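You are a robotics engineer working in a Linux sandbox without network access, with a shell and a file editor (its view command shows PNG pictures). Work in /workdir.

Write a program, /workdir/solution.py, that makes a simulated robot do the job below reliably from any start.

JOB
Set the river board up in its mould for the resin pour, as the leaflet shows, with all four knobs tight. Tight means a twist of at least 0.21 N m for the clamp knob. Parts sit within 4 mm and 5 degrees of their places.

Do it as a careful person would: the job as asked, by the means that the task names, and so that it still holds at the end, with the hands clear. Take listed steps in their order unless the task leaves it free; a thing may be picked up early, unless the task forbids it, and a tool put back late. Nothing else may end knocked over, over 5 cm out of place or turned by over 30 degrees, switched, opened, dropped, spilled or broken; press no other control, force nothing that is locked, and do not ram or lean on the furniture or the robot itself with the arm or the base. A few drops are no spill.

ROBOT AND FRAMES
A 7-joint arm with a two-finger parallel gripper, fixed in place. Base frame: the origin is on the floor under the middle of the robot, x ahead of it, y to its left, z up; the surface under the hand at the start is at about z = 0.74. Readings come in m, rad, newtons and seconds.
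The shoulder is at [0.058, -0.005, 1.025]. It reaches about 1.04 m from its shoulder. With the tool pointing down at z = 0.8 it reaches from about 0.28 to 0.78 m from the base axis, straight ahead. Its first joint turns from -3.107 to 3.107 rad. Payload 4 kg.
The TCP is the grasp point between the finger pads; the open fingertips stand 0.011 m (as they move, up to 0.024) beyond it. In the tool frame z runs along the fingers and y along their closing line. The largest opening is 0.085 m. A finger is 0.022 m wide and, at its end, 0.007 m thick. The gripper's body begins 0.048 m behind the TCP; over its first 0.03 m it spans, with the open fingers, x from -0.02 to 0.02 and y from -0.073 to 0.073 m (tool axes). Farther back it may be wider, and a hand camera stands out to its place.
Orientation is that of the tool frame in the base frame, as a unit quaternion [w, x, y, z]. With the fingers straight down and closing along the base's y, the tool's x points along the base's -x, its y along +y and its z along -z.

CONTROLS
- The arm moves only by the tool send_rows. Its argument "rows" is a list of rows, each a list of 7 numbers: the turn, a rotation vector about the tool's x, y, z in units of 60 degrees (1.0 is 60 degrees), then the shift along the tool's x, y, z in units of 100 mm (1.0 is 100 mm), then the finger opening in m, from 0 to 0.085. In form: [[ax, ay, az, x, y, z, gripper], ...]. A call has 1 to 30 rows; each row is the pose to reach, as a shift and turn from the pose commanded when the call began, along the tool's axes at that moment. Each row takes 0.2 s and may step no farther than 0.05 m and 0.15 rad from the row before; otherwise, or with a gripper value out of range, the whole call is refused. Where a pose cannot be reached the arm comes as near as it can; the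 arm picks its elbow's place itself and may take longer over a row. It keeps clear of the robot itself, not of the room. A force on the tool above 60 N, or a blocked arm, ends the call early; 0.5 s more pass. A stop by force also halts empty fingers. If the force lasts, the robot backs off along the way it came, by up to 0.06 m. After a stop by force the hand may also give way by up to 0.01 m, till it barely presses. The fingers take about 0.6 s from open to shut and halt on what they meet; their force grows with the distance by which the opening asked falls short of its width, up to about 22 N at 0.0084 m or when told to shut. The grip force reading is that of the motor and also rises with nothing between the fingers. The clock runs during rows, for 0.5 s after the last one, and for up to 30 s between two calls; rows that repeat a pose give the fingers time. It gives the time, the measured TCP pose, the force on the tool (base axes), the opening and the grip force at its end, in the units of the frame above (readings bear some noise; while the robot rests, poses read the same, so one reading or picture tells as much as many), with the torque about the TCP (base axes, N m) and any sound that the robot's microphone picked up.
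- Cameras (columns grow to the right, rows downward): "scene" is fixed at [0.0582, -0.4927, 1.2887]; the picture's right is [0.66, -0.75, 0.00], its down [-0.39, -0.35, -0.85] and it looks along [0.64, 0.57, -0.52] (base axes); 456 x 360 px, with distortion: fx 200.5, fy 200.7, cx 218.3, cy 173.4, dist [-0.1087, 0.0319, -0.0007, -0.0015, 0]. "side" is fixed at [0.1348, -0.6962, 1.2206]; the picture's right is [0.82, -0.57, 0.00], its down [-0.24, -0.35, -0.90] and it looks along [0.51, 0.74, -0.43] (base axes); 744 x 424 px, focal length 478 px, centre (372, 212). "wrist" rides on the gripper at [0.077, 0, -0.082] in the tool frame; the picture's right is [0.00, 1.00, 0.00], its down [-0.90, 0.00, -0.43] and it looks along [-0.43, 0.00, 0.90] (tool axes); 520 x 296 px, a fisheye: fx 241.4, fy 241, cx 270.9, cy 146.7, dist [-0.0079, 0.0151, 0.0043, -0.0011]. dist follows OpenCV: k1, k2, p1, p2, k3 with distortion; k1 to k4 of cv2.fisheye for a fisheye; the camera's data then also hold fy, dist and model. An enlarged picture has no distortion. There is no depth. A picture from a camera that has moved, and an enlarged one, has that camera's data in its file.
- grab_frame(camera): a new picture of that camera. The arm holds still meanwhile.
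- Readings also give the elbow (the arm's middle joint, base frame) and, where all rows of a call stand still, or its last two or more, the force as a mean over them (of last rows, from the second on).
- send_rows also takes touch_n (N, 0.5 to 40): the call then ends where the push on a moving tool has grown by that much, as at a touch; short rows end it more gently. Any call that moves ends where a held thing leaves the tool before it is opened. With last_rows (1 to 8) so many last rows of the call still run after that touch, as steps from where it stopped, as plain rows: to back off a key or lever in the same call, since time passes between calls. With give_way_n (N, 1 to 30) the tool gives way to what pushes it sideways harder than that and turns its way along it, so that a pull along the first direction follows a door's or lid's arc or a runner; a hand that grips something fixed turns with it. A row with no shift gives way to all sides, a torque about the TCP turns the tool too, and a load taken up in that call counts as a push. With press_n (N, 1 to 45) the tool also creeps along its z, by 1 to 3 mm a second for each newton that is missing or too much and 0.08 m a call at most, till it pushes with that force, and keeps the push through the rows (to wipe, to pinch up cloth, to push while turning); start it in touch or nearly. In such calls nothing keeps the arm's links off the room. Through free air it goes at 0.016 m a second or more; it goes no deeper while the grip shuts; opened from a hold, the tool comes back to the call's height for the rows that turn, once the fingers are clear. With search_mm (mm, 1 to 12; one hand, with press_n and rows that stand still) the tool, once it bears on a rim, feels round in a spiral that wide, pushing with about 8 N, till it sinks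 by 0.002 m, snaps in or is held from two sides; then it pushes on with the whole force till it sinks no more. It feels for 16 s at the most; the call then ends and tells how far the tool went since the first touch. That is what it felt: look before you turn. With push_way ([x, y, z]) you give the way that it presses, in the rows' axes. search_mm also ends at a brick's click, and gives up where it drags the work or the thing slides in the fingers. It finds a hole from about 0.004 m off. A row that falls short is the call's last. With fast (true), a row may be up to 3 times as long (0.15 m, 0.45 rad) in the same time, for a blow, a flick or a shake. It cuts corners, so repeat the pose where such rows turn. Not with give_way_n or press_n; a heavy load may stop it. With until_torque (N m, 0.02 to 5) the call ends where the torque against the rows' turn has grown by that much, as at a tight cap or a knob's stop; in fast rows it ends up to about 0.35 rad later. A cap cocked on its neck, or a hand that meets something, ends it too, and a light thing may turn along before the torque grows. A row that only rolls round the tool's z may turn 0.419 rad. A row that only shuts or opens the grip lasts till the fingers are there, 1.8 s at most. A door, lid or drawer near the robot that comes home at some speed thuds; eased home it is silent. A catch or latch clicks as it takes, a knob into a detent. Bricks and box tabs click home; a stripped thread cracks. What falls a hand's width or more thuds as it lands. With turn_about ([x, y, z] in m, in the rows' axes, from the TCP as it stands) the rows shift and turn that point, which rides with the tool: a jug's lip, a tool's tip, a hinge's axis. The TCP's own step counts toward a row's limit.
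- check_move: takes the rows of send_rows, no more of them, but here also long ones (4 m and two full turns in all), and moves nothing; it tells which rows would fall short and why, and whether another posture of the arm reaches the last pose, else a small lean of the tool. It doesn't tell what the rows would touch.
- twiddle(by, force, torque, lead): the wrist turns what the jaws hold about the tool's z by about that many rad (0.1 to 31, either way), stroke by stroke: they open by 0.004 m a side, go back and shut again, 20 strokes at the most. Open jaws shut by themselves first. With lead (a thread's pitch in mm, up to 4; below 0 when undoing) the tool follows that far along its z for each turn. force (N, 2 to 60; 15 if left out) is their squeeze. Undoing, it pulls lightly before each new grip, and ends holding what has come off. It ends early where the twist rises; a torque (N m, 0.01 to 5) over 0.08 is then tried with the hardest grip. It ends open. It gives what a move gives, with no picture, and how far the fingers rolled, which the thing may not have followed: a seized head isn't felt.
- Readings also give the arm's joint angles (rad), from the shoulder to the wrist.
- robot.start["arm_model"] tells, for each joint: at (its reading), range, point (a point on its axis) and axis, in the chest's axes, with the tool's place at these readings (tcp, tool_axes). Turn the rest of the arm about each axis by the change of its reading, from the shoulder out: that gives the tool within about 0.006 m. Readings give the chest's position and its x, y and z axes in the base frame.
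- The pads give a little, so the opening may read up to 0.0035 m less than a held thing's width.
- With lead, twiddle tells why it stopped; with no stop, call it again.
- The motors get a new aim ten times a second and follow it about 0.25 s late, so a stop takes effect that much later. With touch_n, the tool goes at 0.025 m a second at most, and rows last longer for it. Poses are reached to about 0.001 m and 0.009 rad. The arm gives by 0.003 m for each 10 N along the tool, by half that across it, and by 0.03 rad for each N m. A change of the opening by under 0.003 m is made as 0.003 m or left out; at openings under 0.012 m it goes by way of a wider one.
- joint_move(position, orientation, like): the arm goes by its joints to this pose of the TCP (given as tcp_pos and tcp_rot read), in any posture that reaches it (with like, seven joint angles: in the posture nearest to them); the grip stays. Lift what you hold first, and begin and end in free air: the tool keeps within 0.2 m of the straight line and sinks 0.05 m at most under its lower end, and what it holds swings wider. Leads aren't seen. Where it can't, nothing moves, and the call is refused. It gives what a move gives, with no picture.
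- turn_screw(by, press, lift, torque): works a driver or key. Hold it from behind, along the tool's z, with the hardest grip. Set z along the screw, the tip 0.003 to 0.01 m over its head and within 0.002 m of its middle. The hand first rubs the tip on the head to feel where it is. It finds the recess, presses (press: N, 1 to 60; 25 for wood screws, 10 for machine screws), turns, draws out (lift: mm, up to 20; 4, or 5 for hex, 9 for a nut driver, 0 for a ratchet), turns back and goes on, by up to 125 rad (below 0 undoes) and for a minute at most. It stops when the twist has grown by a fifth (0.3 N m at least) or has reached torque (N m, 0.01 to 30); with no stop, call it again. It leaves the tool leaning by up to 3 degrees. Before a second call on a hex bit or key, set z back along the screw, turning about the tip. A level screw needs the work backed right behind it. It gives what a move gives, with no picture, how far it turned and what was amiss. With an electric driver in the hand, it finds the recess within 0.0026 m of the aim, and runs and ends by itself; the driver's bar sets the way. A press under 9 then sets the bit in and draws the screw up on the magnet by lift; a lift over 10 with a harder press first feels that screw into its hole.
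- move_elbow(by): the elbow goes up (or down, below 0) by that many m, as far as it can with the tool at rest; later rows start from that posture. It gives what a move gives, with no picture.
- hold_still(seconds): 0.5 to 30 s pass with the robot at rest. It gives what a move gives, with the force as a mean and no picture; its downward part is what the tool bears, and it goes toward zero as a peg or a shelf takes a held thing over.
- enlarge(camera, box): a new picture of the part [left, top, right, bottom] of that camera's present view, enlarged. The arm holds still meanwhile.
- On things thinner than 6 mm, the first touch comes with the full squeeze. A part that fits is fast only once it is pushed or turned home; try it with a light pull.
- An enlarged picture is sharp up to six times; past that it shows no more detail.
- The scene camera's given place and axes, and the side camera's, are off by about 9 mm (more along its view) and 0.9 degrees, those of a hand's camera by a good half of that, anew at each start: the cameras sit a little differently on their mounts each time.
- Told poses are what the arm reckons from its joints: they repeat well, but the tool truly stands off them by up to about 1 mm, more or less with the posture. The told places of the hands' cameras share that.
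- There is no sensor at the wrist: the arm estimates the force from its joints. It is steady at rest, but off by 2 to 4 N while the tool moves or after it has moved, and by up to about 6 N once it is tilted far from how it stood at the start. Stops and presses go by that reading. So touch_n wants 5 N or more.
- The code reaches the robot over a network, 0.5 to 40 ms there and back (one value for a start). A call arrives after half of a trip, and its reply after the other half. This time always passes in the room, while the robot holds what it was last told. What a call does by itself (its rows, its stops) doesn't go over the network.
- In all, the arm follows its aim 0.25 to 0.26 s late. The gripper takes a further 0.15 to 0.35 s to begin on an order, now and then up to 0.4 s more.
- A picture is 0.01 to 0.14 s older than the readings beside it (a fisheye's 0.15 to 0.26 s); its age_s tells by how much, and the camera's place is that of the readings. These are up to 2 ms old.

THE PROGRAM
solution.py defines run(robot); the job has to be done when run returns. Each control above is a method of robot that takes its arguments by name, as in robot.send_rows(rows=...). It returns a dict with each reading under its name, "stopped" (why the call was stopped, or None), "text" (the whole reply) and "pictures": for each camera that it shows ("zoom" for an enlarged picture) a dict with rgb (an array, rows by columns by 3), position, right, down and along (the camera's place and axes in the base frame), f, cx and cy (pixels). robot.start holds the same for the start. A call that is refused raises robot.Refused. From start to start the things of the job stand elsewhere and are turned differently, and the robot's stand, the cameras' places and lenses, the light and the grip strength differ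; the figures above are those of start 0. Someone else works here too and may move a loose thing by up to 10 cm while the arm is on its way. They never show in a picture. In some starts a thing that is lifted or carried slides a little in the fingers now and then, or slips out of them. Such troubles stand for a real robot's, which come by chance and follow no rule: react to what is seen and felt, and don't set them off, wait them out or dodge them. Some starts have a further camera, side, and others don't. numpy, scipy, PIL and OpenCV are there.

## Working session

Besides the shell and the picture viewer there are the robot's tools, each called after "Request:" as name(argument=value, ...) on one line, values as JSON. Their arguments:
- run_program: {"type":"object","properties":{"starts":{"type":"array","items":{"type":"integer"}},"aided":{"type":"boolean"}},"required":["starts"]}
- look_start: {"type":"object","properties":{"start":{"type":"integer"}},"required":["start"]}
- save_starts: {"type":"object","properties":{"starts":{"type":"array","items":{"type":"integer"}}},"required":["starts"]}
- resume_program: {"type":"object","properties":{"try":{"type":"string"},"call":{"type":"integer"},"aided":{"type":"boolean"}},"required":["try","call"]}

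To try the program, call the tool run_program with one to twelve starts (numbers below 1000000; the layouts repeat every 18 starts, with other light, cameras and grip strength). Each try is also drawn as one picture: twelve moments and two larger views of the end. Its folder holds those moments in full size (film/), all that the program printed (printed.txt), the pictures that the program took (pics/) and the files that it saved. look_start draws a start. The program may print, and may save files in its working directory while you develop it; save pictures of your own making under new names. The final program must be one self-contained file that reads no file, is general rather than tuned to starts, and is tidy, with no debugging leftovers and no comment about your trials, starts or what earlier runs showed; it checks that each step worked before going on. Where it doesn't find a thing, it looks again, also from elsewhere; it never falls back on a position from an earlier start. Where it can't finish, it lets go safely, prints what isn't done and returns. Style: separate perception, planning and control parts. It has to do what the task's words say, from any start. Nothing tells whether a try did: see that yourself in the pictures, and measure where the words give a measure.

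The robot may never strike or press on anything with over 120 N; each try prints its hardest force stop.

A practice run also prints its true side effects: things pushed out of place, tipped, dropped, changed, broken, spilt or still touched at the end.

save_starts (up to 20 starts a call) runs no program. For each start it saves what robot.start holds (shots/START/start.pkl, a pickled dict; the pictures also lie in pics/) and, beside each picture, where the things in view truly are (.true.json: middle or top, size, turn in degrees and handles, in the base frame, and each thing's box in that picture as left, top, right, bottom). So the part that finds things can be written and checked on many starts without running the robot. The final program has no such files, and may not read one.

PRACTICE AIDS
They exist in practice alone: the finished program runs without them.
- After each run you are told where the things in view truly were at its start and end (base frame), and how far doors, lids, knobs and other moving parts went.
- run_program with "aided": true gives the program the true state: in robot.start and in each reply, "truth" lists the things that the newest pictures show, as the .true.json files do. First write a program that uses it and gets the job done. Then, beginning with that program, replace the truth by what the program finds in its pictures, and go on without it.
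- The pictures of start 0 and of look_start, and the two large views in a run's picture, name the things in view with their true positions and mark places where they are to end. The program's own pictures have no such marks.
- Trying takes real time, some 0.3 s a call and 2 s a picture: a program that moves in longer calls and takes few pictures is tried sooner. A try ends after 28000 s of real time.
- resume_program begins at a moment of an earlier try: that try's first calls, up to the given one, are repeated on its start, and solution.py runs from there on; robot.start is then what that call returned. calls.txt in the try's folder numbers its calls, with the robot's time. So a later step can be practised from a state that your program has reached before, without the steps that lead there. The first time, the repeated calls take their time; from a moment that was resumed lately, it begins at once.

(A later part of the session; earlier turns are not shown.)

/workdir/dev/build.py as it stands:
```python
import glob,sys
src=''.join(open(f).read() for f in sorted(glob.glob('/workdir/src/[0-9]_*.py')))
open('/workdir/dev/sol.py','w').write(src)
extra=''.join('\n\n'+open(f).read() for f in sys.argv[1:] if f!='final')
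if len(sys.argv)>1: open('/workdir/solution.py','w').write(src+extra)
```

```bash
cd /workdir && cat src/4_sight.py
```

```text
PLAUSIBLE, DOUBTFUL, GOOD = 0.35, 0.45, 0.6      # qualities of a match
TABLE_HEIGHT, TRAY_HEIGHT = 0.74, 0.008
WORK_AREA = ((0.12, -0.65), (0.98, 0.92))


@dataclass(eq=False)
class Thing(Body):
    """A body of some kind, with the quality (0 to 1) of the match that gave its pose."""
    kind: Kind
    quality: float = 0
    setbacks: int = 0            # how often it couldn't be taken

    def overlaps(self, other, depth=4 * MM):
        if np.linalg.norm(self.position - other.position) > self.shape.radius + other.shape.radius:
            return False
        middles = carry(self.pose, self.shape.face_points - depth * self.shape.face_normals)
        return (other.distance(middles, 0) < 0).mean() > 0.1


def distinct(found, others, least=PLAUSIBLE):
    """The finds of at least that quality that overlap neither a better one nor one of the others, best first."""
    chosen = []
    for thing in sorted(found, key=lambda thing: -thing.quality):
        if thing.quality > least and not any(thing.overlaps(other) for other in others + chosen):
            chosen.append(thing)
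    return chosen


def resting(kind, up, support):
    """The pose at x = y = 0 of a thing that lies on a level support with that direction up."""
    frame = align(up, Z)
    frame[2, 3] = support - carry(frame, kind.shape.corners)[:, 2].min()
    return frame


class Plan:
    """How a resting thing looks from straight above, at the height that holds most of its outline."""

    def __init__(self, kind, up):
        shape, frame = kind.shape, resting(kind, up, 0)
        facing = shape.edge_faces @ up > 0.02
        drawn = (facing[:, 0] != facing[:, 1]) | (shape.is_mark & facing[:, 0])
        points, ways = carry(frame, shape.edge_points[drawn]), shape.edge_ways[drawn] @ frame[:3, :3].T
        heights = np.sort(points[:, 2])
        crowd = (np.abs(heights - heights[:, None]) < 4 * MM).sum(1)
        self.level = heights[np.argmax(crowd > 0.9 * crowd.max())]
        near = (np.abs(points[:, 2] - self.level) < 16 * MM) & (np.abs(ways[:, 2]) < 0.7)
        self.edges = points[near] @ (1, 1j, 0)
        self.slants = np.exp(2j * np.angle(ways[near] @ (1, 1j, 0)))
        faces = carry(frame, shape.face_points[shape.face_normals @ up > 0.3])
        self.inside = faces[np.abs(faces[:, 2] - self.level) < 16 * MM] @ (1, 1j, 0)
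        around = np.concatenate([self.edges + side * 6 * MM * np.sqrt(-self.slants) for side in (1, -1)])
        self.outside = around[np.abs(around[:, None] - faces @ (1, 1j, 0)).min(1) > 5.5 * MM]
        self.cell = max(2 * MM, shape.radius / 55)
        repeats = any(np.allclose(turn[:3, :3] @ up, up) and np.trace(turn) < 0.01 for turn in kind.same)
        span = np.pi if repeats or kind is LONG_WALL else 2 * np.pi
        count = 1 if kind.is_round and abs(up[2]) > 0.9 else int(span * shape.radius / (2 * self.cell)) + 1
        self.yaws = np.arange(count) * span / count

    def spectra(self, yaw, size):
        """The Fourier transforms of its edge and colour masks when it is turned by yaw."""
        masks = np.zeros((3, *size), np.float32)
        slants = self.slants * np.exp(2j * yaw) / len(self.edges)
        for layer, points, values in ((0, self.edges, slants.real), (1, self.edges, slants.imag),
                                      (2, self.inside, 0.8 / len(self.inside)),
                                      (2, self.outside, -0.3 / len(self.outside))):
            cells = -points * np.exp(1j * yaw) / self.cell
            np.add.at(masks[layer], (np.round(cells.real).astype(int), np.round(cells.imag).astype(int)), values)
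        return fft.rfft2(masks)


class Sight:
    """Finds things in views and measures their poses in the robot's base frame."""

    def __init__(self, table):
        self.mount = TOLD_MOUNT
        self.table = table
        self.top = np.float32([(0, -1), (1.2, -1), (1.2, 1), (0, 1)])      # the outline of the table's top
        self.plans = {}

    def camera(self, view):
        return view.tool @ self.mount

    def sighting(self, view, body, others):
        """The view, the body's shape, and what may hide the body, in the camera's frame."""
        back, eye = inverse(self.camera(view)), self.camera(view)[:3, 3]
        way, length = unit(body.position - eye), np.linalg.norm(body.position - eye)
        hiders = [part.moved(inverse(self.mount)) for part in gripper(view.opening)]
        for other in others:
            nearest = eye + way * np.clip((other.position - eye) @ way, 0, length)
            if other is not body and np.linalg.norm(other.position - nearest) < other.shape.radius + body.shape.radius:
                hiders.append(other.moved(back))
        return view, body.shape, hiders

    def outline(self, view, body, others):
        return Outline(view, body.moved(inverse(self.camera(view))), self.sighting(view, body, others)[2], 2)

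    def best_outline(self, views, body, others):
        return max((self.outline(view, body, others) for view in views), key=lambda outline: outline.share)

    def best_views(self, body, views, others, count=1):
        """The views that show the body best."""
        worth = [self.outline(view, body, others).share ** 2 / np.linalg.norm(body.position - self.camera(view)[:3, 3])
                 for view in views]
        return [views[i] for i in np.argsort(worth)[::-1][:count] if worth[i] > 0]

    def colour_match(self, view, thing, hiders):
        shape, body = thing.shape, thing.moved(inverse(self.camera(view)))
        rays = unit(inverse(body.pose)[:3, 3] - shape.face_points)
        chosen = np.flatnonzero((rays * shape.face_normals).sum(1) > 0.3)
        chosen = chosen[::len(chosen) // 150 + 1]
        chosen = chosen[in_sight(view, carry(body.pose, shape.face_points[chosen]), [body, *hiders])]
        if not len(chosen):
            return 0
        pixels = view.project(carry(body.pose, shape.face_points[chosen]))
        return likeness(sample(view.image, pixels[None])[0], shape.face_colours[chosen]).mean()

    def refine(self, kind, guess, views, others, doubt, axes=np.eye(3), shown=0.15):
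        """Fits a thing to the views. doubt: how far off the guess may be, along and about the axes.
        shown: how much of its outline one of the views should show."""
        body = Body(kind.shape, guess)
        sightings = [self.sighting(view, body, others) for view in views]
        backs = [inverse(self.camera(view)) for view in views]
        scale = max(view.focal / np.linalg.norm(carry(back, body.position)) for view, back in zip(views, backs))
        span = np.clip(2 * scale * np.hypot(max(doubt[:3]), 0.5 * max(doubt[3:]) * kind.shape.radius), 3, 40)
        step, outlines = match_edges(sightings, lambda x: [back @ nudge(guess, x, axes) for back in backs], doubt, span)
        thing = Thing(kind.shape, nudge(guess, step, axes), kind)
        shares = np.array([outline.share for outline in outlines])
        edges = shares @ [outline.score() for outline in outlines] / max(shares.sum(), 0.01)
        colour = self.colour_match(views[shares.argmax()], thing, sightings[shares.argmax()][2])
        thing.quality = edges * min(1, 0.3 + 1.4 * colour) * min(1, shares.max() / shown) ** 2
        return thing

    def levels_under(self, body, others):
        """The heights of the table and of the other things' tops beneath a body, the likeliest first."""
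        points = np.vstack([body.cloud()[::7], np.tile(body.position, (len(body.shape.cloud) // 7, 1))])
        heights = np.full(len(points), self.table)
        for other in others:
            top = other.position[2] if other.kind is BASE else other.top
            if other.kind is not LEAFLET:
                over = other.distance(points * (1, 1, 0) + (0, 0, top - MM), 0) < 0
                heights[over] = np.maximum(heights[over], top)
        levels, counts = np.unique(heights.round(3), return_counts=True)
        return levels[np.argsort(-counts)[:2]]

    def is_borne(self, body, others, play=5 * MM):
        """Whether a body rests on the table, or on a tray or another thing."""
        cloud = body.cloud()
        height = cloud[:, 2].min() - self.table
        if height < -play or cv2.pointPolygonTest(self.top, body.position[:2].tolist(), True) < -3 * MM:
            return False
        return height < TRAY_HEIGHT + play or any(other.distance(cloud[::3] - play * Z, 0).min() < 0 for other in others)

    def settle(self, kind, guess, views, others, off=4 * MM, thorough=False):
        """Fits a thing that lies about near the guess. It counts as level unless a tilt fits clearly better."""
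        def best_of(starts, doubt, own_axes=False):
            fits = [self.refine(kind, start, views, others, doubt, start[:3, :3] if own_axes else np.eye(3), 0.6)
                    for start in starts]
            for thing in fits:
                if kind in KIT and thing.quality > PLAUSIBLE:
                    is_sunk = any(thing.overlaps(other) for other in others if other.kind in TRAYS)
                    thing.quality *= (0.8 if is_sunk else 1) * (1 if self.is_borne(thing, others) else 0.5)
            return max(fits, key=lambda thing: thing.quality)

        up = max(kind.rests + (X, -X), key=lambda rest: guess[2, :3] @ rest) if kind in KIT else kind.rests[0]
        if kind.is_round and abs(guess[2, 2]) < 0.7:
            up = unit(guess[2, :3] * (1, 1, 0))
        level = align(guess[:3, :3] @ up, Z) @ pose(guess[:3, :3])
        height = resting(kind, up, 0)[2, 3]
        supports = self.levels_under(Body(kind.shape, guess), others) if kind in KIT else [guess[2, 3] - height]
        lookalikes = [HALF_TURN["z"]] if kind is LONG_WALL else [spin(np.pi * up)] if kind is KNOB else []
        starts = [shift((*guess[:2, 3], support + height)) @ level @ turn
                  for support in supports for turn in (np.eye(4), *lookalikes)]
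        swing = 0.2 if kind.is_round else 1.5 * off / kind.shape.radius
        flat = best_of(starts, (off, off, 0.5 * MM if kind in KIT else off, 0.002, 0.002, swing))
        if kind not in KIT or (len(supports) == 1 and flat.quality > GOOD and not thorough):
            return flat
        starts = [flat.pose, guess]
        if kind.is_round:
            tilts = ((25, 60), (55, 45), (90, 30), (120, 60)) if thorough else ((25, 90),)
            starts += [spin(tilt * DEG * spin(way * DEG * Z)[:3, 0], flat.position)
                       for tilt, step in tilts for way in range(0, 360, step)]
        elif thorough and flat.quality < GOOD:
            starts += [flat.pose @ spin(roll * DEG * X) for roll in (-25, -12, 12, 25)]
            starts += [shift(0.01 * Z) @ flat.pose @ spin(side * 0.015 / kind.shape.radius * Y) for side in (-1, 1)]
        pitch = 0.2 if kind.is_round else 5 * MM / kind.shape.radius
        tilted = best_of(starts, (off, off, off, 0.2 if kind.is_round else 0.1, pitch, pitch), own_axes=True)
        return tilted if tilted.quality > flat.quality + 0.08 else flat

    def ground_map(self, views, grid, colour):
        """Edge directions and the likeness of a colour at the points of a level grid."""
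        total, weight = np.zeros((3, *grid.shape[:2]), np.float32), np.full(grid.shape[:2], 1e-9, np.float32)
        for view in views:
            points = carry(inverse(self.camera(view)), grid).astype(np.float32)
            pixels = view.project(points)
            fingers = np.zeros(view.image.shape[:2], np.float32)
            for part in gripper(view.opening):
                hull = cv2.convexHull(view.project(carry(inverse(self.mount), part.corners())).astype(np.int32))
                cv2.fillConvexPoly(fingers, hull, 1)
            seen = ndimage.binary_erosion(view.shows(points) & (sample(fingers, pixels) == 0), iterations=2)
            image = sample(view.image, pixels)
            dy, dx = (cv2.Scharr(image, cv2.CV_32F, *order) / 32 for order in ((1, 0), (0, 1)))
            across = np.stack([(dy ** 2 - dx ** 2).sum(2), -2 * (dx * dy).sum(2)])
            power = np.hypot(*across) + 1e-6
            strength = clarity(np.sqrt(power) / (cv2.blur(image.mean(2), (3, 3)) + 20) / 2)
            trust = seen / (points ** 2).sum(2) ** 2
            total += trust * np.concatenate([across / power * strength, likeness(image, colour)[None]])
            weight += trust
        return total / weight

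    def find_top(self, views):
        """Takes the largest stretch of wood at the table's height for the table's top."""
        xs, ys = np.arange(0, 1.2, 0.005), np.arange(-1, 1, 0.005)
        grid = np.stack(np.broadcast_arrays(xs[:, None], ys, self.table), -1)
        wood = ndimage.binary_opening(self.ground_map(views, grid, PALE_WOOD)[2] > 0.3, iterations=2)
        labels, _ = ndimage.label(ndimage.binary_dilation(wood, iterations=10))
        if wood.sum() > 4000:
            largest = wood & (labels == np.bincount(labels[wood]).argmax())
            self.top = cv2.convexHull(grid[largest][:, :2].astype(np.float32))[:, 0]

    def candidates(self, kind, up, views, area, support):
        """The poses within an area (low and high corner) where the thing's plan matches, best first."""
        plan = self.plans.get((kind, tuple(up))) or self.plans.setdefault((kind, tuple(up)), Plan(kind, up))
        low = np.array(area[0]) - kind.shape.radius
        size = [fft.next_fast_len(int(n), True) for n in (np.array(area[1]) + kind.shape.radius - low) / plan.cell]
        xs, ys = (start + np.arange(n) * plan.cell for start, n in zip(low, size))
        grid = np.stack(np.broadcast_arrays(xs[:, None], ys, support + plan.level), -1)
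        ground = fft.rfft2(self.ground_map(views, grid, kind.shape.colour).astype(np.float32))
        best, yaws = np.zeros(size), np.zeros(size)
        for yaw in plan.yaws:
            match = fft.irfft2((ground * plan.spectra(yaw, size)).sum(0), size)
            yaws[match > best] = yaw
            best = np.maximum(best, match)
        peaks = [(i, j) for i, j in np.argwhere((best == ndimage.maximum_filter(best, 9)) & (best > 0.4))
                 if cv2.pointPolygonTest(self.top, (xs[i], ys[j]), True) > -3 * MM]
        return [shift((xs[i], ys[j], 0)) @ spin(yaws[i, j] * Z) @ resting(kind, up, support)
                for i, j in sorted(peaks, key=lambda peak: -best[peak])[:60]]

    def search(self, kind, views, area, others, count, supports=(4 * MM,), shunned=()):
        """Up to count things of a kind, apart from the others and from the shunned finds, best first."""
        found, taken = [], [thing for thing in (*others, *shunned) if thing.kind not in TRAYS]

        def fits(guesses, thorough=False):
            for guess in guesses:
                body = Thing(kind.shape, guess, kind)
                known = [thing for thing in others + found if thing.kind in KIT and thing.quality > GOOD]
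                if self.is_borne(body, others, 0.012) and not any(body.overlaps(other) for other in known):
                    seeing = self.best_views(body, views, others, 1 if self.mount is TOLD_MOUNT else 3)
                    if seeing:
                        yield self.settle(kind, guess, seeing, others, thorough=thorough)

        for support, up in itertools.product(supports, kind.rests):
            guesses = self.candidates(kind, up, views, area, self.table + support)
            for tried, thing in enumerate(itertools.islice(fits(guesses), 2 * count + 2 + 6 // len(supports))):
                found.append(thing)
                if tried > count and len(distinct(found, taken, GOOD)) >= count:
                    break
            if len(distinct(found, taken, GOOD)) >= count:
                break
        else:
            poor = [thing.pose for thing in distinct(found, taken, 0.1)[:count + 2] if thing.quality <= GOOD]
            found += list(fits(poor, thorough=True))
        return distinct(found, taken)[:count]

    def search_fixture(self, kinds, count, support, views, others):
        """Large things on the table that come in these kinds. Their edges are faint or partly
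        covered, so a poor match will do."""
        found = []
        for guess in self.candidates(kinds[0], kinds[0].rests[0], views, WORK_AREA, self.table + support)[:count + 3]:
            seeing = self.best_views(Body(kinds[0].shape, guess), views, others, 4)
            for kind, off in itertools.product(kinds if seeing else (), (4 * MM, 12 * MM)):
                rough = self.refine(kind, guess, seeing, others, (off, off, 1e-6, 1e-6, 1e-6, 4 * off))
                found.append(self.refine(kind, rough.pose, seeing, others, (3 * MM, 3 * MM, 1e-6, 1e-6, 1e-6, 0.01)))
        return distinct(found, others, PLAUSIBLE / 2)[:count]

    def calibrate(self, base, base_view, finger_view):
        """Measures where the camera sits on the hand, from the fingers and from the level base."""
        pads, backs = gripper(finger_view.opening)[:2], gripper(finger_view.opening)[2:]

        def finger_sightings():
            return [(finger_view, pad.shape, [part.moved(inverse(self.mount)) for part in backs]) for pad in pads]

        def finger_poses(step):
            return [inverse(nudge(self.mount, step)) @ pad.pose for pad in pads]

        def all_poses(step):
            return finger_poses(step[:6]) + [inverse(base_view.tool @ nudge(self.mount, step[:6]))
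                                             @ nudge(base.pose, step[6:])]

        def finger_fit(depth):
            self.mount = TOLD_MOUNT @ shift(depth * MM * Z)
            for off, span in ((6 * MM, 45), (3 * MM, 12)):
                step, outlines = match_edges(finger_sightings(), finger_poses, [off] * 3 + [0.004] * 3, span)
                self.mount = nudge(self.mount, step)
            return min(outline.score() for outline in outlines), self.mount

        self.mount = max(map(finger_fit, (0, 12, -12)), key=lambda fit: fit[0])[1]
        base = self.refine(BASE, base.pose, [base_view], [], [6 * MM] * 3 + [0.012, 0.012, 0.02])
        base.pose = levelled(base.pose)
        for span in (10, 3):
            doubt = [2 * MM] * 3 + [0.01] * 3 + [4 * MM] * 3 + [1e-6, 1e-6, 0.01]
            step, outlines = match_edges(finger_sightings() + [self.sighting(base_view, base, [])], all_poses, doubt, span)
            self.mount, base.pose = nudge(self.mount, step[:6]), nudge(base.pose, step[6:])
        self.table = base.bottom
        base.quality = min(outline.score() for outline in outlines)
        return base

    def in_hand(self, held, view):
        """Fits a held thing (tool frame), which may have slid or swung between the pads."""
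        def fit(slide, swing, doubt):
            grip = shift(fingertip(view.opening) * Z - 8 * MM * Z)
            guess = view.tool @ shift(slide) @ grip @ spin(swing * DEG * Y) @ inverse(grip) @ held.pose
            return self.refine(held.kind, guess, [view], [], doubt, view.tool[:3, :3])

        def merit(thing):
            return thing.quality - np.dot(apart(thing.pose, view.tool @ held.pose), (8, 0.3))

        def best_of(slides, swings):
            return max((fit(np.array(slide) * MM, swing, (2 * MM, 0.7 * MM, 3 * MM, 0.005, 0.04, 0.012))
                        for swing in swings for slide in slides), key=merit)

        best = fit((0, 0, 0), 0, (0.4 * MM, 0.5 * MM, 0.7 * MM, 0.003, 0.004, 0.012))
        if best.quality < 0.8:
            slid = best_of(((0, 0, 0), (0, 0, 7), (8, 0, 3), (-8, 0, 3)), (0, 7, -7, 15, -15, 25, -25))
            ray = unit(best.position - self.camera(view)[:3, 3])      # one view tells little about a shift along it
            if merit(slid) > best.quality + 0.08 + min(40 * abs((slid.position - best.position) @ ray), 0.17):
                best = slid
        if best.quality < 0.55:
            slid = best_of([-drop * view.tool[2, :3] for drop in (7, 14, 21, 28)], (0, 10, -10, 20, -20, 35, -35))
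            if slid.quality > max(best.quality + 0.15, 0.55):
                best = slid
        return Thing(held.shape, inverse(view.tool) @ best.pose, held.kind, best.quality)


class Scene:
    """What is known of the things on the table. The mould's base is fixed; rejected holds the finds
    that turned out to be false or of no use, so that a search doesn't bring them up again."""

    def __init__(self):
        self.sight = Sight(TABLE_HEIGHT)
        self.base = None
        self.fixtures, self.loose, self.rejected, self.placed = [], [], [], {}

    def things(self, without=None):
        every = [self.base, *self.fixtures, *self.loose, *self.placed.values()]
        return [thing for thing in every if thing is not None and thing is not without]

    def missing(self, kind):
        return kind.count - sum(thing.kind is kind for thing in self.things())

    def reject(self, thing):
        if thing in self.loose:
            self.loose.remove(thing)
        self.rejected.append(thing)

    def readmit(self):
        """Forgets what was rejected, and takes the better finds back where a part is still missing."""
        for thing in distinct(self.rejected, [*self.loose, *self.placed.values()], DOUBTFUL):
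            if self.missing(thing.kind) > 0:
                self.loose.append(replace(thing, setbacks=0))
        self.rejected = []

    def is_on_mould(self, thing):
        return self.base.shape.solids[0].outline_distance(carry(inverse(self.base.pose), thing.position[None]))[0] < 0

    def search_fixtures(self, views):
        """Finds the table's top, the base, the leaflet and the trays."""
        self.sight.find_top(views)
        self.fixtures = []
        if self.base is None:
            self.base = next(iter(self.sight.search(BASE, views, WORK_AREA, [], 1, (0,))), None)
        for kinds, count, support in (([LEAFLET], 1, 4 * MM), (TRAYS, 2, 0)):
            self.fixtures += self.sight.search_fixture(kinds, count, support, views, self.things())

    def search_parts(self, views, area=WORK_AREA, kinds=KIT, supports=(4 * MM,), least=PLAUSIBLE):
        """Finds the parts that aren't accounted for."""
        for kind in kinds:
            if self.missing(kind) > 0:
                shunned = [thing for thing in self.rejected if thing.kind is kind]
                found = self.sight.search(kind, views, area, self.things(), self.missing(kind), supports, shunned)
                self.loose += [thing for thing in found if thing.quality > least]

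    def search_near(self, position, kind, views):
        """Looks for a part that was moved or dropped, also on top of other things."""
        area = (position[:2] - 0.18, position[:2] + 0.18)
        self.search_parts(views, area, [kind], np.array([4, 22, 42, 60]) * MM, DOUBTFUL)

    def review(self, views, wanted=None):
        """Measures the wanted part anew and checks that the other loose parts in view are where they were."""
        gone = []
        for thing in list(self.loose):
            others = self.things(thing)
            best = self.sight.best_outline(views, thing, others)
            if thing is wanted or (best.share > 0.5 and best.score() < GOOD):
                found = self.sight.settle(thing.kind, thing.pose, views, others, thorough=thing is wanted)
                thing.pose, thing.quality = found.pose, found.quality
                if thing.quality < DOUBTFUL:
                    self.loose.remove(thing)
                    gone.append(thing)
        for thing in gone:
            self.search_near(thing.position, thing.kind, views)

    def measure_guides(self, slot, views, held=()):
        """Measures anew the base with its studs, and the parts that guide another into its slot."""
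        for thing in [self.base, *{self.placed[guide] for guide in self.guides(slot)}]:
            doubt = (0.7 * MM, 0.7 * MM, 0.1 * MM, 1e-6, 1e-6, 0.003)
            found = self.sight.refine(thing.kind, thing.pose, views, [*self.things(thing), *held], doubt)
            if found.quality > DOUBTFUL:
                thing.pose = found.pose

    def guides(self, slot):
        """The filled slot that guides each end of a part."""
        options = [other for other in self.placed if other.kind in slot.guides]
        return [min(options, key=lambda other: Body(other.kind.shape, other.pose).distance(end[None], 1)[0])
                for end in ends_of(slot)] if options else []

    def goal(self, slot):
        """Where a part belongs, going by the base and by the parts that guide its ends.
        Nothing confines a pad, so it goes midway between the two."""
        goal, guides = self.base.pose @ slot.pose, self.guides(slot)
        if not guides:
            return goal
        first, last = (carry(self.placed[guide].pose @ inverse(guide.pose), end) * (1, 1, 0)
                       for guide, end in zip(guides, ends_of(slot)))
        guided = pose(align(goal[:3, 0], unit(last - first))[:3, :3] @ goal[:3, :3], (first + last) / 2 + goal[2, 3] * Z)
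        return blend(goal, guided, 0.5) if slot.kind is PAD else guided

    def entry(self, slot, share=1):
        """Where a part is set down: short of its place by the stroke that follows, or by a share of it."""
        return shift(-share * self.base.pose[:3, :3] @ slot.stroke) @ self.goal(slot)

    def find_at(self, slot, views):
        """The best match of a slot's part at its place, or else somewhere along its stroke."""
        others = self.things(self.placed.get(slot))
        tilt = 0.002 if slot.kind is PAD else min(0.5 * MM / slot.kind.shape.radius, 0.015)
        best = None
        for share, off in itertools.product((0, 0.35, 0.7, 1) if slot.stroke.any() else (0,), (1.5 * MM, 4 * MM)):
            doubt = (off, off, off / 2, tilt, tilt, 10 * off)
            thing = self.sight.refine(slot.kind, self.entry(slot, share), views, others, doubt)
            if best is None or thing.quality > best.quality + 0.05:
                best = thing
        return best

    def in_slot(self, slot, thing):
        """Of the poses in which a part looks as it does, the one that is turned least from the slot's."""
        place = self.base.pose @ slot.pose
        return min((thing.pose @ turn for turn in slot.kind.same), key=lambda like: apart(like, place)[1])

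    def shortfall(self, slot, thing):
        """How much of its stroke a part that lies in a slot still has to go; None if it doesn't lie in it."""
        like = inverse(self.base.pose) @ self.in_slot(slot, thing)
        turned = np.arccos(min(like[2, 2], 1)) if slot.kind.is_round else apart(like, slot.pose)[1]
        miss, way = (slot.pose - like)[:3, 3], unit(slot.stroke)
        miss[2] = min(miss[2], 0)                # it can't be lower than its place
        ahead = np.clip(miss @ way, 0, slot.stroke @ way + 3 * MM)
        if thing.quality > PLAUSIBLE and np.linalg.norm(miss - ahead * way) < 3 * MM and turned < 4 * DEG:
            return ahead
        return None

    def audit(self, views):
        """Checks the slabs and pads that no key or bar holds yet; one that has been shifted counts as loose again."""
        holders = [part for part in self.placed.values() if part.kind in (KEY, BAR)]
        for slot, part in list(self.placed.items()):
            if part.kind not in (*SLABS, PAD) or any(other.distance(part.cloud(), 0.01).min() < 3 * MM for other in holders):
                continue
            best = self.sight.best_outline(views, part, self.things(part))
            if best.share > 0.5 and best.score() < GOOD:
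                found = self.find_at(slot, views)
                if self.is_home(slot, found):
                    self.claim(slot, found)
                else:
                    del self.placed[slot]
                    self.search_near(part.position, part.kind, views)

    def is_home(self, slot, thing):
        shortfall = self.shortfall(slot, thing)
        return shortfall is not None and shortfall < 2.5 * MM

    def claim(self, slot, thing):
        """Records a part as placed."""
        like = self.in_slot(slot, thing)
        like[2, 3] = self.goal(slot)[2, 3]
        self.placed[slot] = replace(thing, pose=levelled(like))


def ends_of(slot):
    return carry(slot.pose, np.outer((-0.5, 0.5), X) * slot.kind.shape.size[0])
```

```bash
cd /workdir && cat dev/util.py dev/fake.py dev/show.py && cat src/3_vision.py && python dev/show.py 027_start63 2 700 17 20 23 53
```

```text
import os,sys,pickle,json,time,glob
os.system('python /workdir/dev/build.py')
sys.path.insert(0,'/workdir/dev')
from sol import *
np.set_printoptions(precision=3,suppress=True,linewidth=200)
def draw(view,outlines,k=2,crop=None):
    im=cv2.resize(view.image[...,::-1].clip(0,255).astype(np.uint8),None,fx=k,fy=k,interpolation=cv2.INTER_CUBIC)
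    for o in outlines:
        if not len(o.pixels): continue
        hits=(o.weights*np.exp(-0.5*(o.offsets/o.slack[:,None])**2)).max(1)
        for p,h in zip(o.pixels,hits):
            cv2.circle(im,tuple(((p+0.5)*k*16-8).astype(int)),14,(0,255,0) if h>0.4 else (255,0,255),-1,cv2.LINE_AA,4)
    return im
def grid(ims,cols,out='tmp/m.png',size=None):
    if size: ims=[cv2.resize(i,None,fx=size/max(i.shape[:2]),fy=size/max(i.shape[:2]),interpolation=cv2.INTER_AREA) for i in ims]
    h=max(i.shape[0] for i in ims); w=max(i.shape[1] for i in ims)
    m=np.zeros((h*((len(ims)+cols-1)//cols),w*cols,3),np.uint8)
    for n,i in enumerate(ims): m[n//cols*h:n//cols*h+i.shape[0],n%cols*w:n%cols*w+i.shape[1]]=i
    cv2.imwrite(out,m)
def truth(s):
    d={}
    for f in glob.glob(f'/workdir/shots/{s%18}/pics/*.true.json'):
        for t in json.load(open(f))['things']: d[tuple(t['centre'])]=t
    return list(d.values())
def vec(T): return np.r_[T[:3,3],rotation_vector(T)]*1000
def load010(s):
    res=pickle.load(open('/workdir/tmp/mounts.pkl','rb'))
    res[6]=(TOLD_MOUNT@spin(np.array([7.4,3.3,-7.0])*1e-3,np.array([4.8,0.3,-10.7])*1e-3),spin(-90*DEG*Z,(0.48,0.08,0.76)))
    log=pickle.load(open(f'/workdir/runs/010_start{s}/log.pkl','rb'))
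    return res[s][0],res[s][1],log
def loadpic(f):
    c=json.load(open(f[:-4]+'.json')); c['rgb']=cv2.imread(f)[...,::-1].copy()
    return c

def views010(log,tag='s'):
    g=white_balance([l['pic'] for l in log if l['tag']=='s'])
    return [View(l['pic'],l['width'],g) for l in log if l['tag']==tag]

KINDS={k.name:k for k in (BASE,LEAFLET,*KIT)}
class Rec:
    "one logged picture, with the scene as it was known just before it"
    def __init__(s,d):
        s.d=d; s.n=d['n']; s.truth=d['truth']
    def view(s,gains=None):
        p=dict(s.d['pic']); p['rgb']=cv2.imdecode(p['rgb'],1)[...,::-1]
        if 'tool' not in p: p['tool']=frame_of([p[n] for n in ("right","down","along")],p["position"])@inverse(TOLD_MOUNT)
        g=s.d['gains'] if gains is None else gains
        v=View(p,s.d['width'],np.ones(3) if g is None else g); v.n=s.n; return v
    def scene(s):
        sc=Scene(); sc.sight.mount=s.d['mount']; sc.sight.table=s.d['table']; sc.sight.top=s.d['top']; sc.held=None
        slots=list(itertools.chain(*STEPS.values()))
        for tag,name,P,q,w in s.d['things']:
            k=KINDS.get(name) or min(TRAYS,key=lambda k:abs(k.shape.size[1]-w)); t=Thing(k.shape,P.copy(),k,q)
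            if k is BASE: sc.base=t
            elif tag=='fix': sc.fixtures.append(t)
            elif tag=='loose': sc.loose.append(t)
            elif tag=='held': sc.held=t
            else: sc.placed[min((x for x in slots if x.kind is k),key=lambda x:np.linalg.norm((sc.base.pose@x.pose)[:3,3]-P[:3,3]))]=t
        return sc
def recs(run):
    f=open(glob.glob(f'/workdir/runs/{run}*')[0]+'/log.pkl','rb'); out={}
    while True:
        try: d=pickle.load(f)
        except Exception: return out
        out[d['n']]=Rec(d)
def show(sc,v,things=None,k=1.5,label=''):
    allt=sc.things()+([Thing(sc.held.shape,v.tool@sc.held.pose,sc.held.kind)] if sc.held else [])
    O=[sc.sight.outline(v,t,allt) for t in (allt if things is None else things)]
    im=draw(v,O,k); cv2.putText(im,f'{v.n} {label}',(5,20),0,0.7,(0,0,255),2); return im
def v6(T): return '(%.1f %.1f %.1f | %s)' % (*(T[:3, 3] * 1000), ' '.join('%.1f' % a for a in Rotation.from_matrix(T[:3, :3]).as_euler('ZYX', degrees=True)))
def hover(R,n,k=1.5):
    "redo the hover measurement on picture n"
    v=R[n].view(); sc=R[n].scene(); sc.held=sc.sight.in_hand(sc.held,v); return sc,v
from util import *
class Fake:
    class Refused(Exception): pass
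    def __init__(s,R,n):
        s.R=R; s.n=n; d=R[n]; s.T=d.view().tool; s.w=0.05; s.start=dict(R[min(R)].d['start']); s.K=Kinematics(s.start); s.start.update(s.reply())
    def reply(s,stopped=None):
        return dict(tcp_pos=s.T[:3,3],tcp_rot=np.roll(Rotation.from_matrix(s.T[:3,:3]).as_quat(),1),width=s.w,contact_force=[0,0,0],stopped=stopped,**{'joint angles':s.K.solve(s.T)[0]})
    def send_rows(s,rows,**k):
        r=np.array(rows); assert 1<=len(r)<=30 and 0<=r[:,6].min() and r[:,6].max()<=0.085
        d=np.diff(np.vstack([np.zeros(7),r]),axis=0); assert np.linalg.norm(d[:,3:6],axis=1).max()<0.5
        s.T=s.T@spin(r[-1,:3]*60*DEG,r[-1,3:6]/10); s.w=max(r[-1,6],0.02); print('rows',len(r),k,v6(s.T),s.w); return s.reply()
    def hold_still(s,seconds): return s.reply()
    def twiddle(s,**k): print('twiddle',k); return s.reply('torque asked')
    def enlarge(s,**k):
        p=dict(s.R[s.n].d['pic']); p['rgb']=cv2.imdecode(p['rgb'],1)[...,::-1]; return dict(pictures=dict(zoom=p))
def job_at(run,n):
    R=recs(run); n=min(R,key=lambda x:abs(x-n)); F=Fake(R,n); J=Job(F); sc=R[n].scene(); J.scene.__dict__.update(sc.__dict__); J.worker.sight=sc.sight; J.worker.gains=R[n].d['gains']; return J,F
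# show.py run cols size n1 n2 ... (n+ : draw the scene as known at the next picture; n- : no overlay)
from util import *
R=recs(sys.argv[1]); ns=sorted(R); ims=[]
for a in sys.argv[4:]:
    n=int(a.strip('+-')); n=min(ns,key=lambda x:abs(x-n)); v=R[n].view()
    sc=R[ns[min(ns.index(n)+1,len(ns)-1)] if a.endswith('+') else n].scene()
    ims.append(show(sc,v,[] if a.endswith('-') else None))
grid(ims,int(sys.argv[2]),size=int(sys.argv[3]))


# ======================================================================================
# Perception
# ======================================================================================

def colour_features(rgb):
    logs = np.log(rgb + 8)
    return np.stack([logs[..., 0] - logs[..., 1], logs[..., 2] - logs[..., 1], np.log(rgb.mean(-1) + 8)], -1)


def likeness(rgb, colour):
    """How well pixels match a colour, from 0 to 1."""
    middle, width = np.moveaxis(np.float32(colour), -2, 0)
    return 1 / (1 + ((((colour_features(rgb) - middle) / width) ** 2).sum(-1) / 2) ** 2)


def white_balance(pictures):
    """The gains that make the nearly grey pixels of the pictures grey."""
    pixels = np.vstack([picture["rgb"][::6, ::6].reshape(-1, 3) for picture in pictures]).astype(float)
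    tints = colour_features(pixels[(pixels.min(1) > 50) & (pixels.max(1) < 245)])[:, :2]
    cast = np.zeros(2)
    for _ in range(6):
        cast = np.average(tints, 0, np.exp(-((tints - cast) ** 2).sum(1) / (2 * 0.07 ** 2)))
    gains = np.exp([-cast[0], 0, -cast[1]])
    return gains / gains.mean()


class View:
    """An undistorted picture of the hand camera, with the tool's pose and opening at that time."""

    def __init__(self, picture, opening, gains):
        self.tool, self.opening = picture["tool"], opening
        self.focal = picture["f"]
        self.centre = np.array([picture["cx"], picture["cy"]]) - 0.5
        balanced = np.minimum(picture["rgb"] * gains, 255 * gains.min())      # glare stays white
        self.image = cv2.GaussianBlur(balanced.astype(np.float32), (0, 0), 0.7)
        self.extent = np.array(self.image.shape[1::-1])
        self.slopes = [cv2.Scharr(self.image, cv2.CV_32F, *order) / 32 for order in ((1, 0), (0, 1))]
        self.light = cv2.GaussianBlur(self.image.mean(2), (0, 0), 2) + 20

    def project(self, points):
        """Pixels of points that are given in the camera's frame."""
        return points[..., :2] / np.maximum(points[..., 2:], 0.01) * self.focal + self.centre

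    def shows(self, points, border=3):
        pixels = self.project(points)
        return (points[..., 2] > 0.02) & ((pixels > border) & (pixels < self.extent - 1 - border)).all(-1)

    def edges_across(self, pixels, normals, span, colours, count=4):
        """The clearest edges along each normal: their offsets in pixels and their weights (0 to 1).
        Each edge should have its colour on the side that its normal points to."""
        steps = np.arange(-np.ceil(span) - 1, np.ceil(span) + 1.25, 0.5)
        track = pixels[:, None] + steps[:, None] * normals[:, None]
        right, down = (sample(slope, track) for slope in self.slopes)
        nx, ny = normals.T[:, :, None, None]
        across = np.linalg.norm(right * nx + down * ny, axis=2)
        along = np.linalg.norm(right * ny - down * nx, axis=2)
        before, here, after = across[:, :-2], across[:, 1:-1], across[:, 2:]
        contrast = np.maximum(across - 0.7 * along, 0)[:, 1:-1] / sample(self.light, track)[:, 1:-1]
        inner = likeness(sample(self.image, track[:, 1:-1] + 2.5 * normals[:, None]), colours[:, None])
        weights = clarity(contrast) * ((here > before) & (here >= after))
        weights *= np.minimum(0.3 + 1.5 * inner, 1)
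        offsets = steps[1:-1] + 0.25 * (after - before) / np.maximum(2 * here - before - after, 1e-6)
        best = np.argsort(-weights, axis=1)[:, :count]
        return np.take_along_axis(np.clip(offsets, -99, 99), best, 1), np.take_along_axis(weights, best, 1)


def sample(image, pixels):
    return cv2.remap(image, pixels.astype(np.float32), None, cv2.INTER_LINEAR, borderMode=cv2.BORDER_REPLICATE)


def clarity(contrast):
    return contrast ** 2 / (contrast ** 2 + 0.05 ** 2)


def in_sight(view, points, hiders):
    """Which points (camera frame) lie in the picture and behind none of the hiders."""
    seen = view.shows(points)
    for hider in hiders:
        if seen.any():
            seen[seen] = ~hider.blocks(np.zeros(3), points[seen])
    return seen


class Outline:
    """The edges of a body (camera frame) that a view should show, and the edges found near them."""

    def __init__(self, view, body, hiders, span):
        shape = body.shape
        facing = np.einsum("nij,nj->ni", shape.edge_faces, inverse(body.pose)[:3, 3] - shape.edge_points) > 0
        rim = facing[:, 0] != facing[:, 1]
        drawn = np.flatnonzero(rim | (shape.is_sharp & facing.any(1)))
        own = in_sight(view, carry(body.pose, shape.edge_points[drawn]), [body])
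        outside = ~view.shows(carry(body.pose, shape.edge_points[drawn]))
        chosen = drawn[own][in_sight(view, carry(body.pose, shape.edge_points[drawn[own]]), hiders)]
        self.view, self.points = view, shape.edge_points[chosen]
        self.is_end = (np.abs(shape.edge_ways[chosen, 0]) < 0.7) | shape.is_mark[chosen]
        self.share = len(chosen) / max(own.sum() + outside.sum(), 1)
        self.pixels = self.pixels_at(body.pose)
        way = view.project(carry(body.pose, self.points + 0.1 * MM * shape.edge_ways[chosen])) - self.pixels
        inward = self.points - 0.1 * MM * shape.edge_faces[chosen].sum(1)
        self.normals = unit(way[:, ::-1] * (1, -1))
        self.normals[((view.project(carry(body.pose, inward)) - self.pixels) * self.normals).sum(1) < 0] *= -1
        # An edge counts by its length in the picture; a crease between two lit faces counts half.
        scale = view.focal / np.maximum(carry(body.pose, self.points)[:, 2], 0.02)
        self.worth = np.minimum(np.linalg.norm(way, axis=1) / (0.1 * MM * scale), 1)
        self.worth *= np.where(rim[chosen] | shape.is_mark[chosen], 1, 0.5)
        self.slack = np.hypot(0.7, 0.25 * MM * scale)
        self.offsets = self.weights = np.zeros((0, 4))
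        if len(chosen):
            self.offsets, self.weights = view.edges_across(self.pixels, self.normals, span, shape.edge_colours[chosen])

    def pixels_at(self, frame):
        return self.view.project(carry(frame, self.points))

    def travel(self, frame):
        """How far each edge moves across itself when the body goes to that pose."""
        return ((self.pixels_at(frame) - self.pixels) * self.normals).sum(1)

    def score(self):
        """How much of the outline lies on edges of the picture. Both sides and the ends must do so."""
        hits = (self.weights * np.exp(-0.5 * (self.offsets / self.slack[:, None]) ** 2)).max(1, initial=0)
        overall = hits @ self.worth / (self.worth.sum() + 2)
        is_left = self.normals @ np.linalg.eigh(self.normals.T @ self.normals)[1][:, 1] > 0
        left, right, ends = ((hits @ (self.worth * part) + 3 * overall) / (self.worth @ part + 3)
                             for part in (is_left, ~is_left, self.is_end))
        return np.sqrt(np.sqrt(left * right) * ends)


def match_edges(sightings, poses_for, doubt, span):
    """Finds the parameters that lay the shapes' outlines on the edges of the pictures.

    sightings: (view, shape, hiders) for each outline, the hiders in the camera's frame.
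    poses_for: gives the shapes' poses in the camera's frame for a vector of parameters.
    doubt: how far each parameter may be from zero. span: how far to look, in pixels.
    Returns the parameters and the outlines that they give."""
    doubt = np.asarray(doubt, float)
    size, noise = len(doubt), np.random.default_rng(0)

    def outlines_at(guess, reach):
        return [Outline(view, Body(shape, frame), hiders, reach)
                for (view, shape, hiders), frame in zip(sightings, poses_for(guess * doubt))]

    guess = np.zeros(size)
    for reach, tries in ((span, 32), (max(span / 3, 2.5), 8), (2, 1)):
        outlines = outlines_at(guess, reach)
        offsets, weights, worth, slack = (np.concatenate([getattr(outline, name) for outline in outlines])
                                          for name in ("offsets", "weights", "worth", "slack"))
        if len(worth) < 8:
            break
        slopes = np.column_stack([
            np.concatenate([outline.travel(frame) for outline, frame in zip(outlines, poses_for(near * doubt))])
            for near in guess + 0.01 * np.eye(size)]) / 0.01
        # One more unknown: all edges may lie a little inside or outside the shape's.
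        slopes, prior, eye = np.c_[slopes, 0.6 * slack], np.r_[guess, 0], np.eye(size + 1)
        worth = worth * min(1, 30 * len(outlines) / worth.sum())
        scatter = np.linalg.inv(eye + slopes.T @ slopes * 4 * size / (len(worth) * reach ** 2))
        steps = noise.multivariate_normal(np.zeros(size + 1), scatter, tries)
        steps[0] = 0
        for blur in np.geomspace(max(reach / 3, 1), 0.8, 6).tolist() + [0.8] * 3:
            miss = offsets - (steps @ slopes.T)[..., None]
            belief = weights * np.exp(-0.5 * (miss / np.maximum(blur, 0.7 * slack)[:, None]) ** 2)
            belief *= (worth / (belief.sum(2) + 0.2) / (0.6 * blur) ** 2)[..., None]
            stiffness = (slopes.T * belief.sum(2)[:, None]) @ slopes + eye
            pull = (belief * miss).sum(2) @ slopes - prior - steps
            steps += np.linalg.solve(stiffness, pull[..., None])[..., 0]
        miss = offsets - (steps @ slopes.T)[..., None]
        merit = (weights * np.exp(-0.5 * (miss / slack[:, None]) ** 2)).max(2) @ worth
        guess = guess + steps[np.argmax(merit - 0.25 * ((prior + steps) ** 2).sum(1)), :size]
    return guess * doubt, outlines_at(guess, 2)
```

```bash
cd /workdir && cat src/2_models.py
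```

```text
# ======================================================================================
# Models (measures in mm)
# ======================================================================================

# Colours: the middle and the spread of log(red / green), log(blue / green) and log(brightness).
WHITE = (0.0, -0.02, 5.40), (0.09, 0.09, 0.45)
GREY = (-0.01, 0.02, 4.75), (0.07, 0.08, 0.45)
STEEL = (0.0, 0.01, 5.00), (0.08, 0.09, 0.80)
BLACK = (0.0, 0.0, 3.80), (0.11, 0.11, 0.65)
BRASS = (0.22, -0.75, 4.20), (0.14, 0.27, 0.90)
BLUE = (-0.38, 0.33, 4.40), (0.21, 0.17, 0.90)
DARK_WOOD = (0.22, -0.14, 4.20), (0.13, 0.10, 0.65)
PALE_WOOD = (0.21, -0.36, 4.95), (0.10, 0.14, 0.65)
RED = (0.60, -0.12, 4.35), (0.23, 0.14, 0.80)
YELLOW = (0.20, -1.03, 4.80), (0.20, 0.33, 0.95)

TOLD_MOUNT = spin(90 * DEG * Z, (0.0769, 0, -0.0812)) @ spin(-25.5 * DEG * X)
MAX_OPENING = 0.085

FINGER_PAD = Shape([Solid([(-11, -37.5), (11, -37.5), (11, -5), (10.3, -2.5), (8.5, -0.7), (6, 0), (-6, 0),
                           (-8.5, -0.7), (-10.3, -2.5), (-11, -5)], [(0, -6.5), (0, 0)])], spacing=1.5)
FINGER_BACK = Shape([block((-8, 8), (6.5, 13), (-38, -7)), block((-14, 14), (2, 20), (-60, -38)),
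                     block((-14, 14), (20, 35), (-60, -42))], spacing=20)
PALM = Shape([block((-20, 20), (-42, 42), (-100, -48)), block((-20, 20), (-75, 75), (-100, -55))], spacing=20)
WRIST = Shape([block((-56, -30), (-18, 18), (-122, -80)), block((30, 99), (-25, 25), (-122, -81)),
               block((30, 78), (-46, 46), (-168, -133)), Solid(circle(84, sides=12), [(0, -350), (0, -94)])],
              spacing=20)
COLUMN = Shape([Solid(circle(150, sides=12), [(0, -300), (0, 60)])], spacing=12)     # the robot, about its shoulder


def fingertip(opening):
    """How far the fingertips stand beyond the TCP: the fingers swing on links of 57 mm."""
    return np.sqrt(0.0572 ** 2 - (opening / 2 - 0.005) ** 2) - 0.0328


def gripper(opening):
    """The gripper's bodies in the tool frame: two pads, two finger backs and the palm."""
    fingers = [spin(turn * Z) @ shift((0, opening / 2, fingertip(opening))) for turn in (0, np.pi)]
    return ([Body(FINGER_PAD, finger @ spin(90 * DEG * X)) for finger in fingers]
            + [Body(FINGER_BACK, finger) for finger in fingers] + [Body(PALM, np.eye(4))])


def hand(opening):
    return gripper(opening) + [Body(WRIST, np.eye(4))]


@dataclass(eq=False)
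class Kind:
    """A kind of thing. Its length runs along x, and z points up when it stands as in the mould."""
    name: str
    shape: Shape
    count: int = 1
    same: tuple = (np.eye(4),)       # the turns that leave it as it was
    rests: tuple = (Z,)              # the directions that may point up when it lies about
    holds: tuple = (0,)              # where along x it can be gripped
    is_round: bool = False


HALF_TURN = {name: spin(np.pi * axis) for name, axis in zip("xyz", (X, Y, Z))}
ANY_WAY_ROUND = (np.eye(4), *HALF_TURN.values())
ROUND = tuple(spin(angle * DEG * Z) for angle in range(0, 360, 15))

STUDS = [(x, y) for y in (79, -79) for x in (95, -95)]
NOTCHES = (-48, 0, 48)
PALE_NOTCH_FLOORS, DARK_NOTCH_FLOORS = (28, 22, 18.8), (21.5, 27.5, 30.7)
SLAB_BACK = 22.4
THREAD_PITCH, THREAD_LENGTH = 1.25, 8.5


def slab(colour, side, bank, floors):
    """A slab whose straight edge lies on that side of x. Its bank (x, width) and the floors of
    its dovetail notches are measured from that edge."""
    xs, widths = np.array(bank, float).T
    outline = [(124, 0), (-124, 0)] + [point for point in bank if min(abs(point[0] - x) for x in NOTCHES) > 12]
    for x, floor in zip(NOTCHES, floors):
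        left, right = np.interp((x - 10.5, x + 10.5), xs, widths)
        at = next(i for i, point in enumerate(outline) if i > 1 and point[0] > x)
        outline[at:at] = [(x - 13 + (left - floor) / 8, left), (x - 13, floor),
                          (x + 13, floor), (x + 13 - (right - floor) / 8, right)]
    outline = [(x, side * (SLAB_BACK - width)) for x, width in outline][::side]
    rings = [(diameter, x, 0, 10) for diameter in (25.2, 28.6) for x in (-95, 95)]
    return Shape([prism(outline, 20)], colour, rings)


def holes(diameter, pitch, height):
    return [(diameter, x * pitch / 2, 0, z * height / 2) for x in (-1, 1) for z in (-1, 1)]


ALONG = (0, 20, -20, 40, -40, 60, -60)
BASE = Kind("base", Shape([block((-165, 165), (-100, 100), (-20, 0))]
                          + [Solid(circle(8, stud, 16), [(0, 0), (0, 70), (1, 71)]) for stud in STUDS],
                          WHITE, spacing=4), same=(np.eye(4), HALF_TURN["z"]))
TRAYS = [Kind("tray", Shape([prism(rectangle(330, width), 8)], GREY, spacing=4), same=ANY_WAY_ROUND)
         for width in (270, 260)]
LEAFLET = Kind("leaflet", Shape([prism(rectangle(420, 297), 4)], WHITE, spacing=6),
               rests=(np.array([0, np.cos(30 * DEG), np.sin(30 * DEG)]),))
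LONG_WALL = Kind("long wall", Shape([prism([
    (-150, -9), (150, -9), (150, 9), (137.4, 9), (137.4, 4), (124.6, 4), (124.6, 9),
    (-124.6, 9), (-124.6, 4), (-137.4, 4), (-137.4, 9), (-150, 9)], 40)], BLUE, holes(9, 190, 40)),
    2, (np.eye(4), HALF_TURN["y"]), (Z, Y, -Y), ALONG)
SHORT_WALL = Kind("short wall", Shape([prism(rectangle(148.8, 12), 40, 1)], BLUE), 2, ANY_WAY_ROUND, (Z, Y), ALONG)
PALE_SLAB = Kind("pale slab", slab(PALE_WOOD, 1, [
    (-124, 49.4), (-117, 50.4), (-100, 53.8), (-86, 54.2), (-74, 54.8), (-66, 53.8), (-58, 51.6), (-37.5, 47.8),
    (-24, 44), (-10.5, 42.4), (10.5, 40.7), (20, 41.2), (30, 40.9), (37.5, 41.7), (58, 42.5), (76, 43.9),
    (93, 42.1), (109, 43.1), (124, 43.1)], PALE_NOTCH_FLOORS), rests=(Z, -Z, -Y, Y), holds=(24, -24))
DARK_SLAB = Kind("dark slab", slab(DARK_WOOD, -1, [
    (-124, 44.6), (-117, 43.8), (-107, 42), (-91, 41), (-82, 39.2), (-75, 38.4), (-66, 39.4), (-59, 39.7),
    (-37.5, 42.9), (-30, 44.9), (-20, 46.5), (-10.5, 49.7), (10, 52.3), (25, 53.8), (32, 53.2), (37.5, 52.2),
    (58.5, 50.6), (67, 49), (76, 48), (88, 48.4), (101, 47.2), (111, 48.1), (118, 48.5), (124, 47.7)],
    DARK_NOTCH_FLOORS), rests=(Z, -Z, Y, -Y), holds=(24, -24))
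KEY = Kind("key", Shape([prism([(-44, -12.2), (0, -6), (44, -12.2), (44, 12.2), (0, 6), (-44, 12.2)], 30, 0.8)],
                        RED, spacing=2), 3, ANY_WAY_ROUND, (Z, Y), (0, 15, -15, 30, -30))
PAD = Kind("pad", Shape([prism(circle(23.7), 19.7)], YELLOW, spacing=2), 4,
           ROUND + tuple(turn @ HALF_TURN["x"] for turn in ROUND), (Z, X), is_round=True)
BAR = Kind("bar", Shape([prism(rectangle(191.4, 21.4), 15.6)], STEEL, holes(10, 158, 15.6)),
           2, ANY_WAY_ROUND, (Z, Y), ALONG[:5])
KNOB = Kind("knob", Shape([prism(circle(29.1), 14), Solid(circle(16), [(0, -13), (0, -7)])], (BLACK, BRASS),
                          [(10, 0, 0, 7), (8, 0, 0, -13)], spacing=2), 4, ROUND, (Z, X, -Z), is_round=True)
KIT = (LONG_WALL, PALE_SLAB, DARK_SLAB, BAR, SHORT_WALL, KEY, PAD, KNOB)


@dataclass(eq=False)
class Slot:
    """A part's place in the mould's frame."""
    kind: Kind
    pose: np.ndarray
    entry: float                     # how far above where it is set down the part meets what guides it
    guides: tuple                    # the kinds of part that guide its ends
    stroke: np.ndarray               # how far it is pushed or screwed after it has been set down


def slot_at(kind, x, y, z, yaw, entry, guides=(), stroke=0 * Z):
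    return Slot(kind, spin(yaw * DEG * Z, np.array([x, y, z]) * MM), entry * MM, guides, stroke * MM)


SLABS = (PALE_SLAB, DARK_SLAB)
STEPS = {
    "long walls": [slot_at(LONG_WALL, 0, 79, 20, 180, 71), slot_at(LONG_WALL, 0, -79, 20, 0, 71)],
    "short walls": [slot_at(SHORT_WALL, x, 0, 20, 90, 40, (LONG_WALL,)) for x in (131, -131)],
    "slabs": [slot_at(kind, 0, side * 47.2, 10, 0, 40, (SHORT_WALL,), side * 19 * Y)
              for kind, side in zip(SLABS, (1, -1))],
    "keys": [slot_at(KEY, NOTCHES[i], (DARK_NOTCH_FLOORS[i] - PALE_NOTCH_FLOORS[i]) / 2, 15, 90, 20, SLABS)
             for i in (1, 0, 2)],
    "pads": [slot_at(PAD, x, y, 30, 0, 20, SLABS) for y in (47.2, -47.2) for x in (95, -95)],
    "bars": [slot_at(BAR, x, 0, 48, 90, 31, (LONG_WALL,)) for x in (95, -95)],
    "knobs": [slot_at(KNOB, x, y, 69, 0, 6.5, (LONG_WALL,), -THREAD_LENGTH * Z) for x, y in STUDS],
}
```

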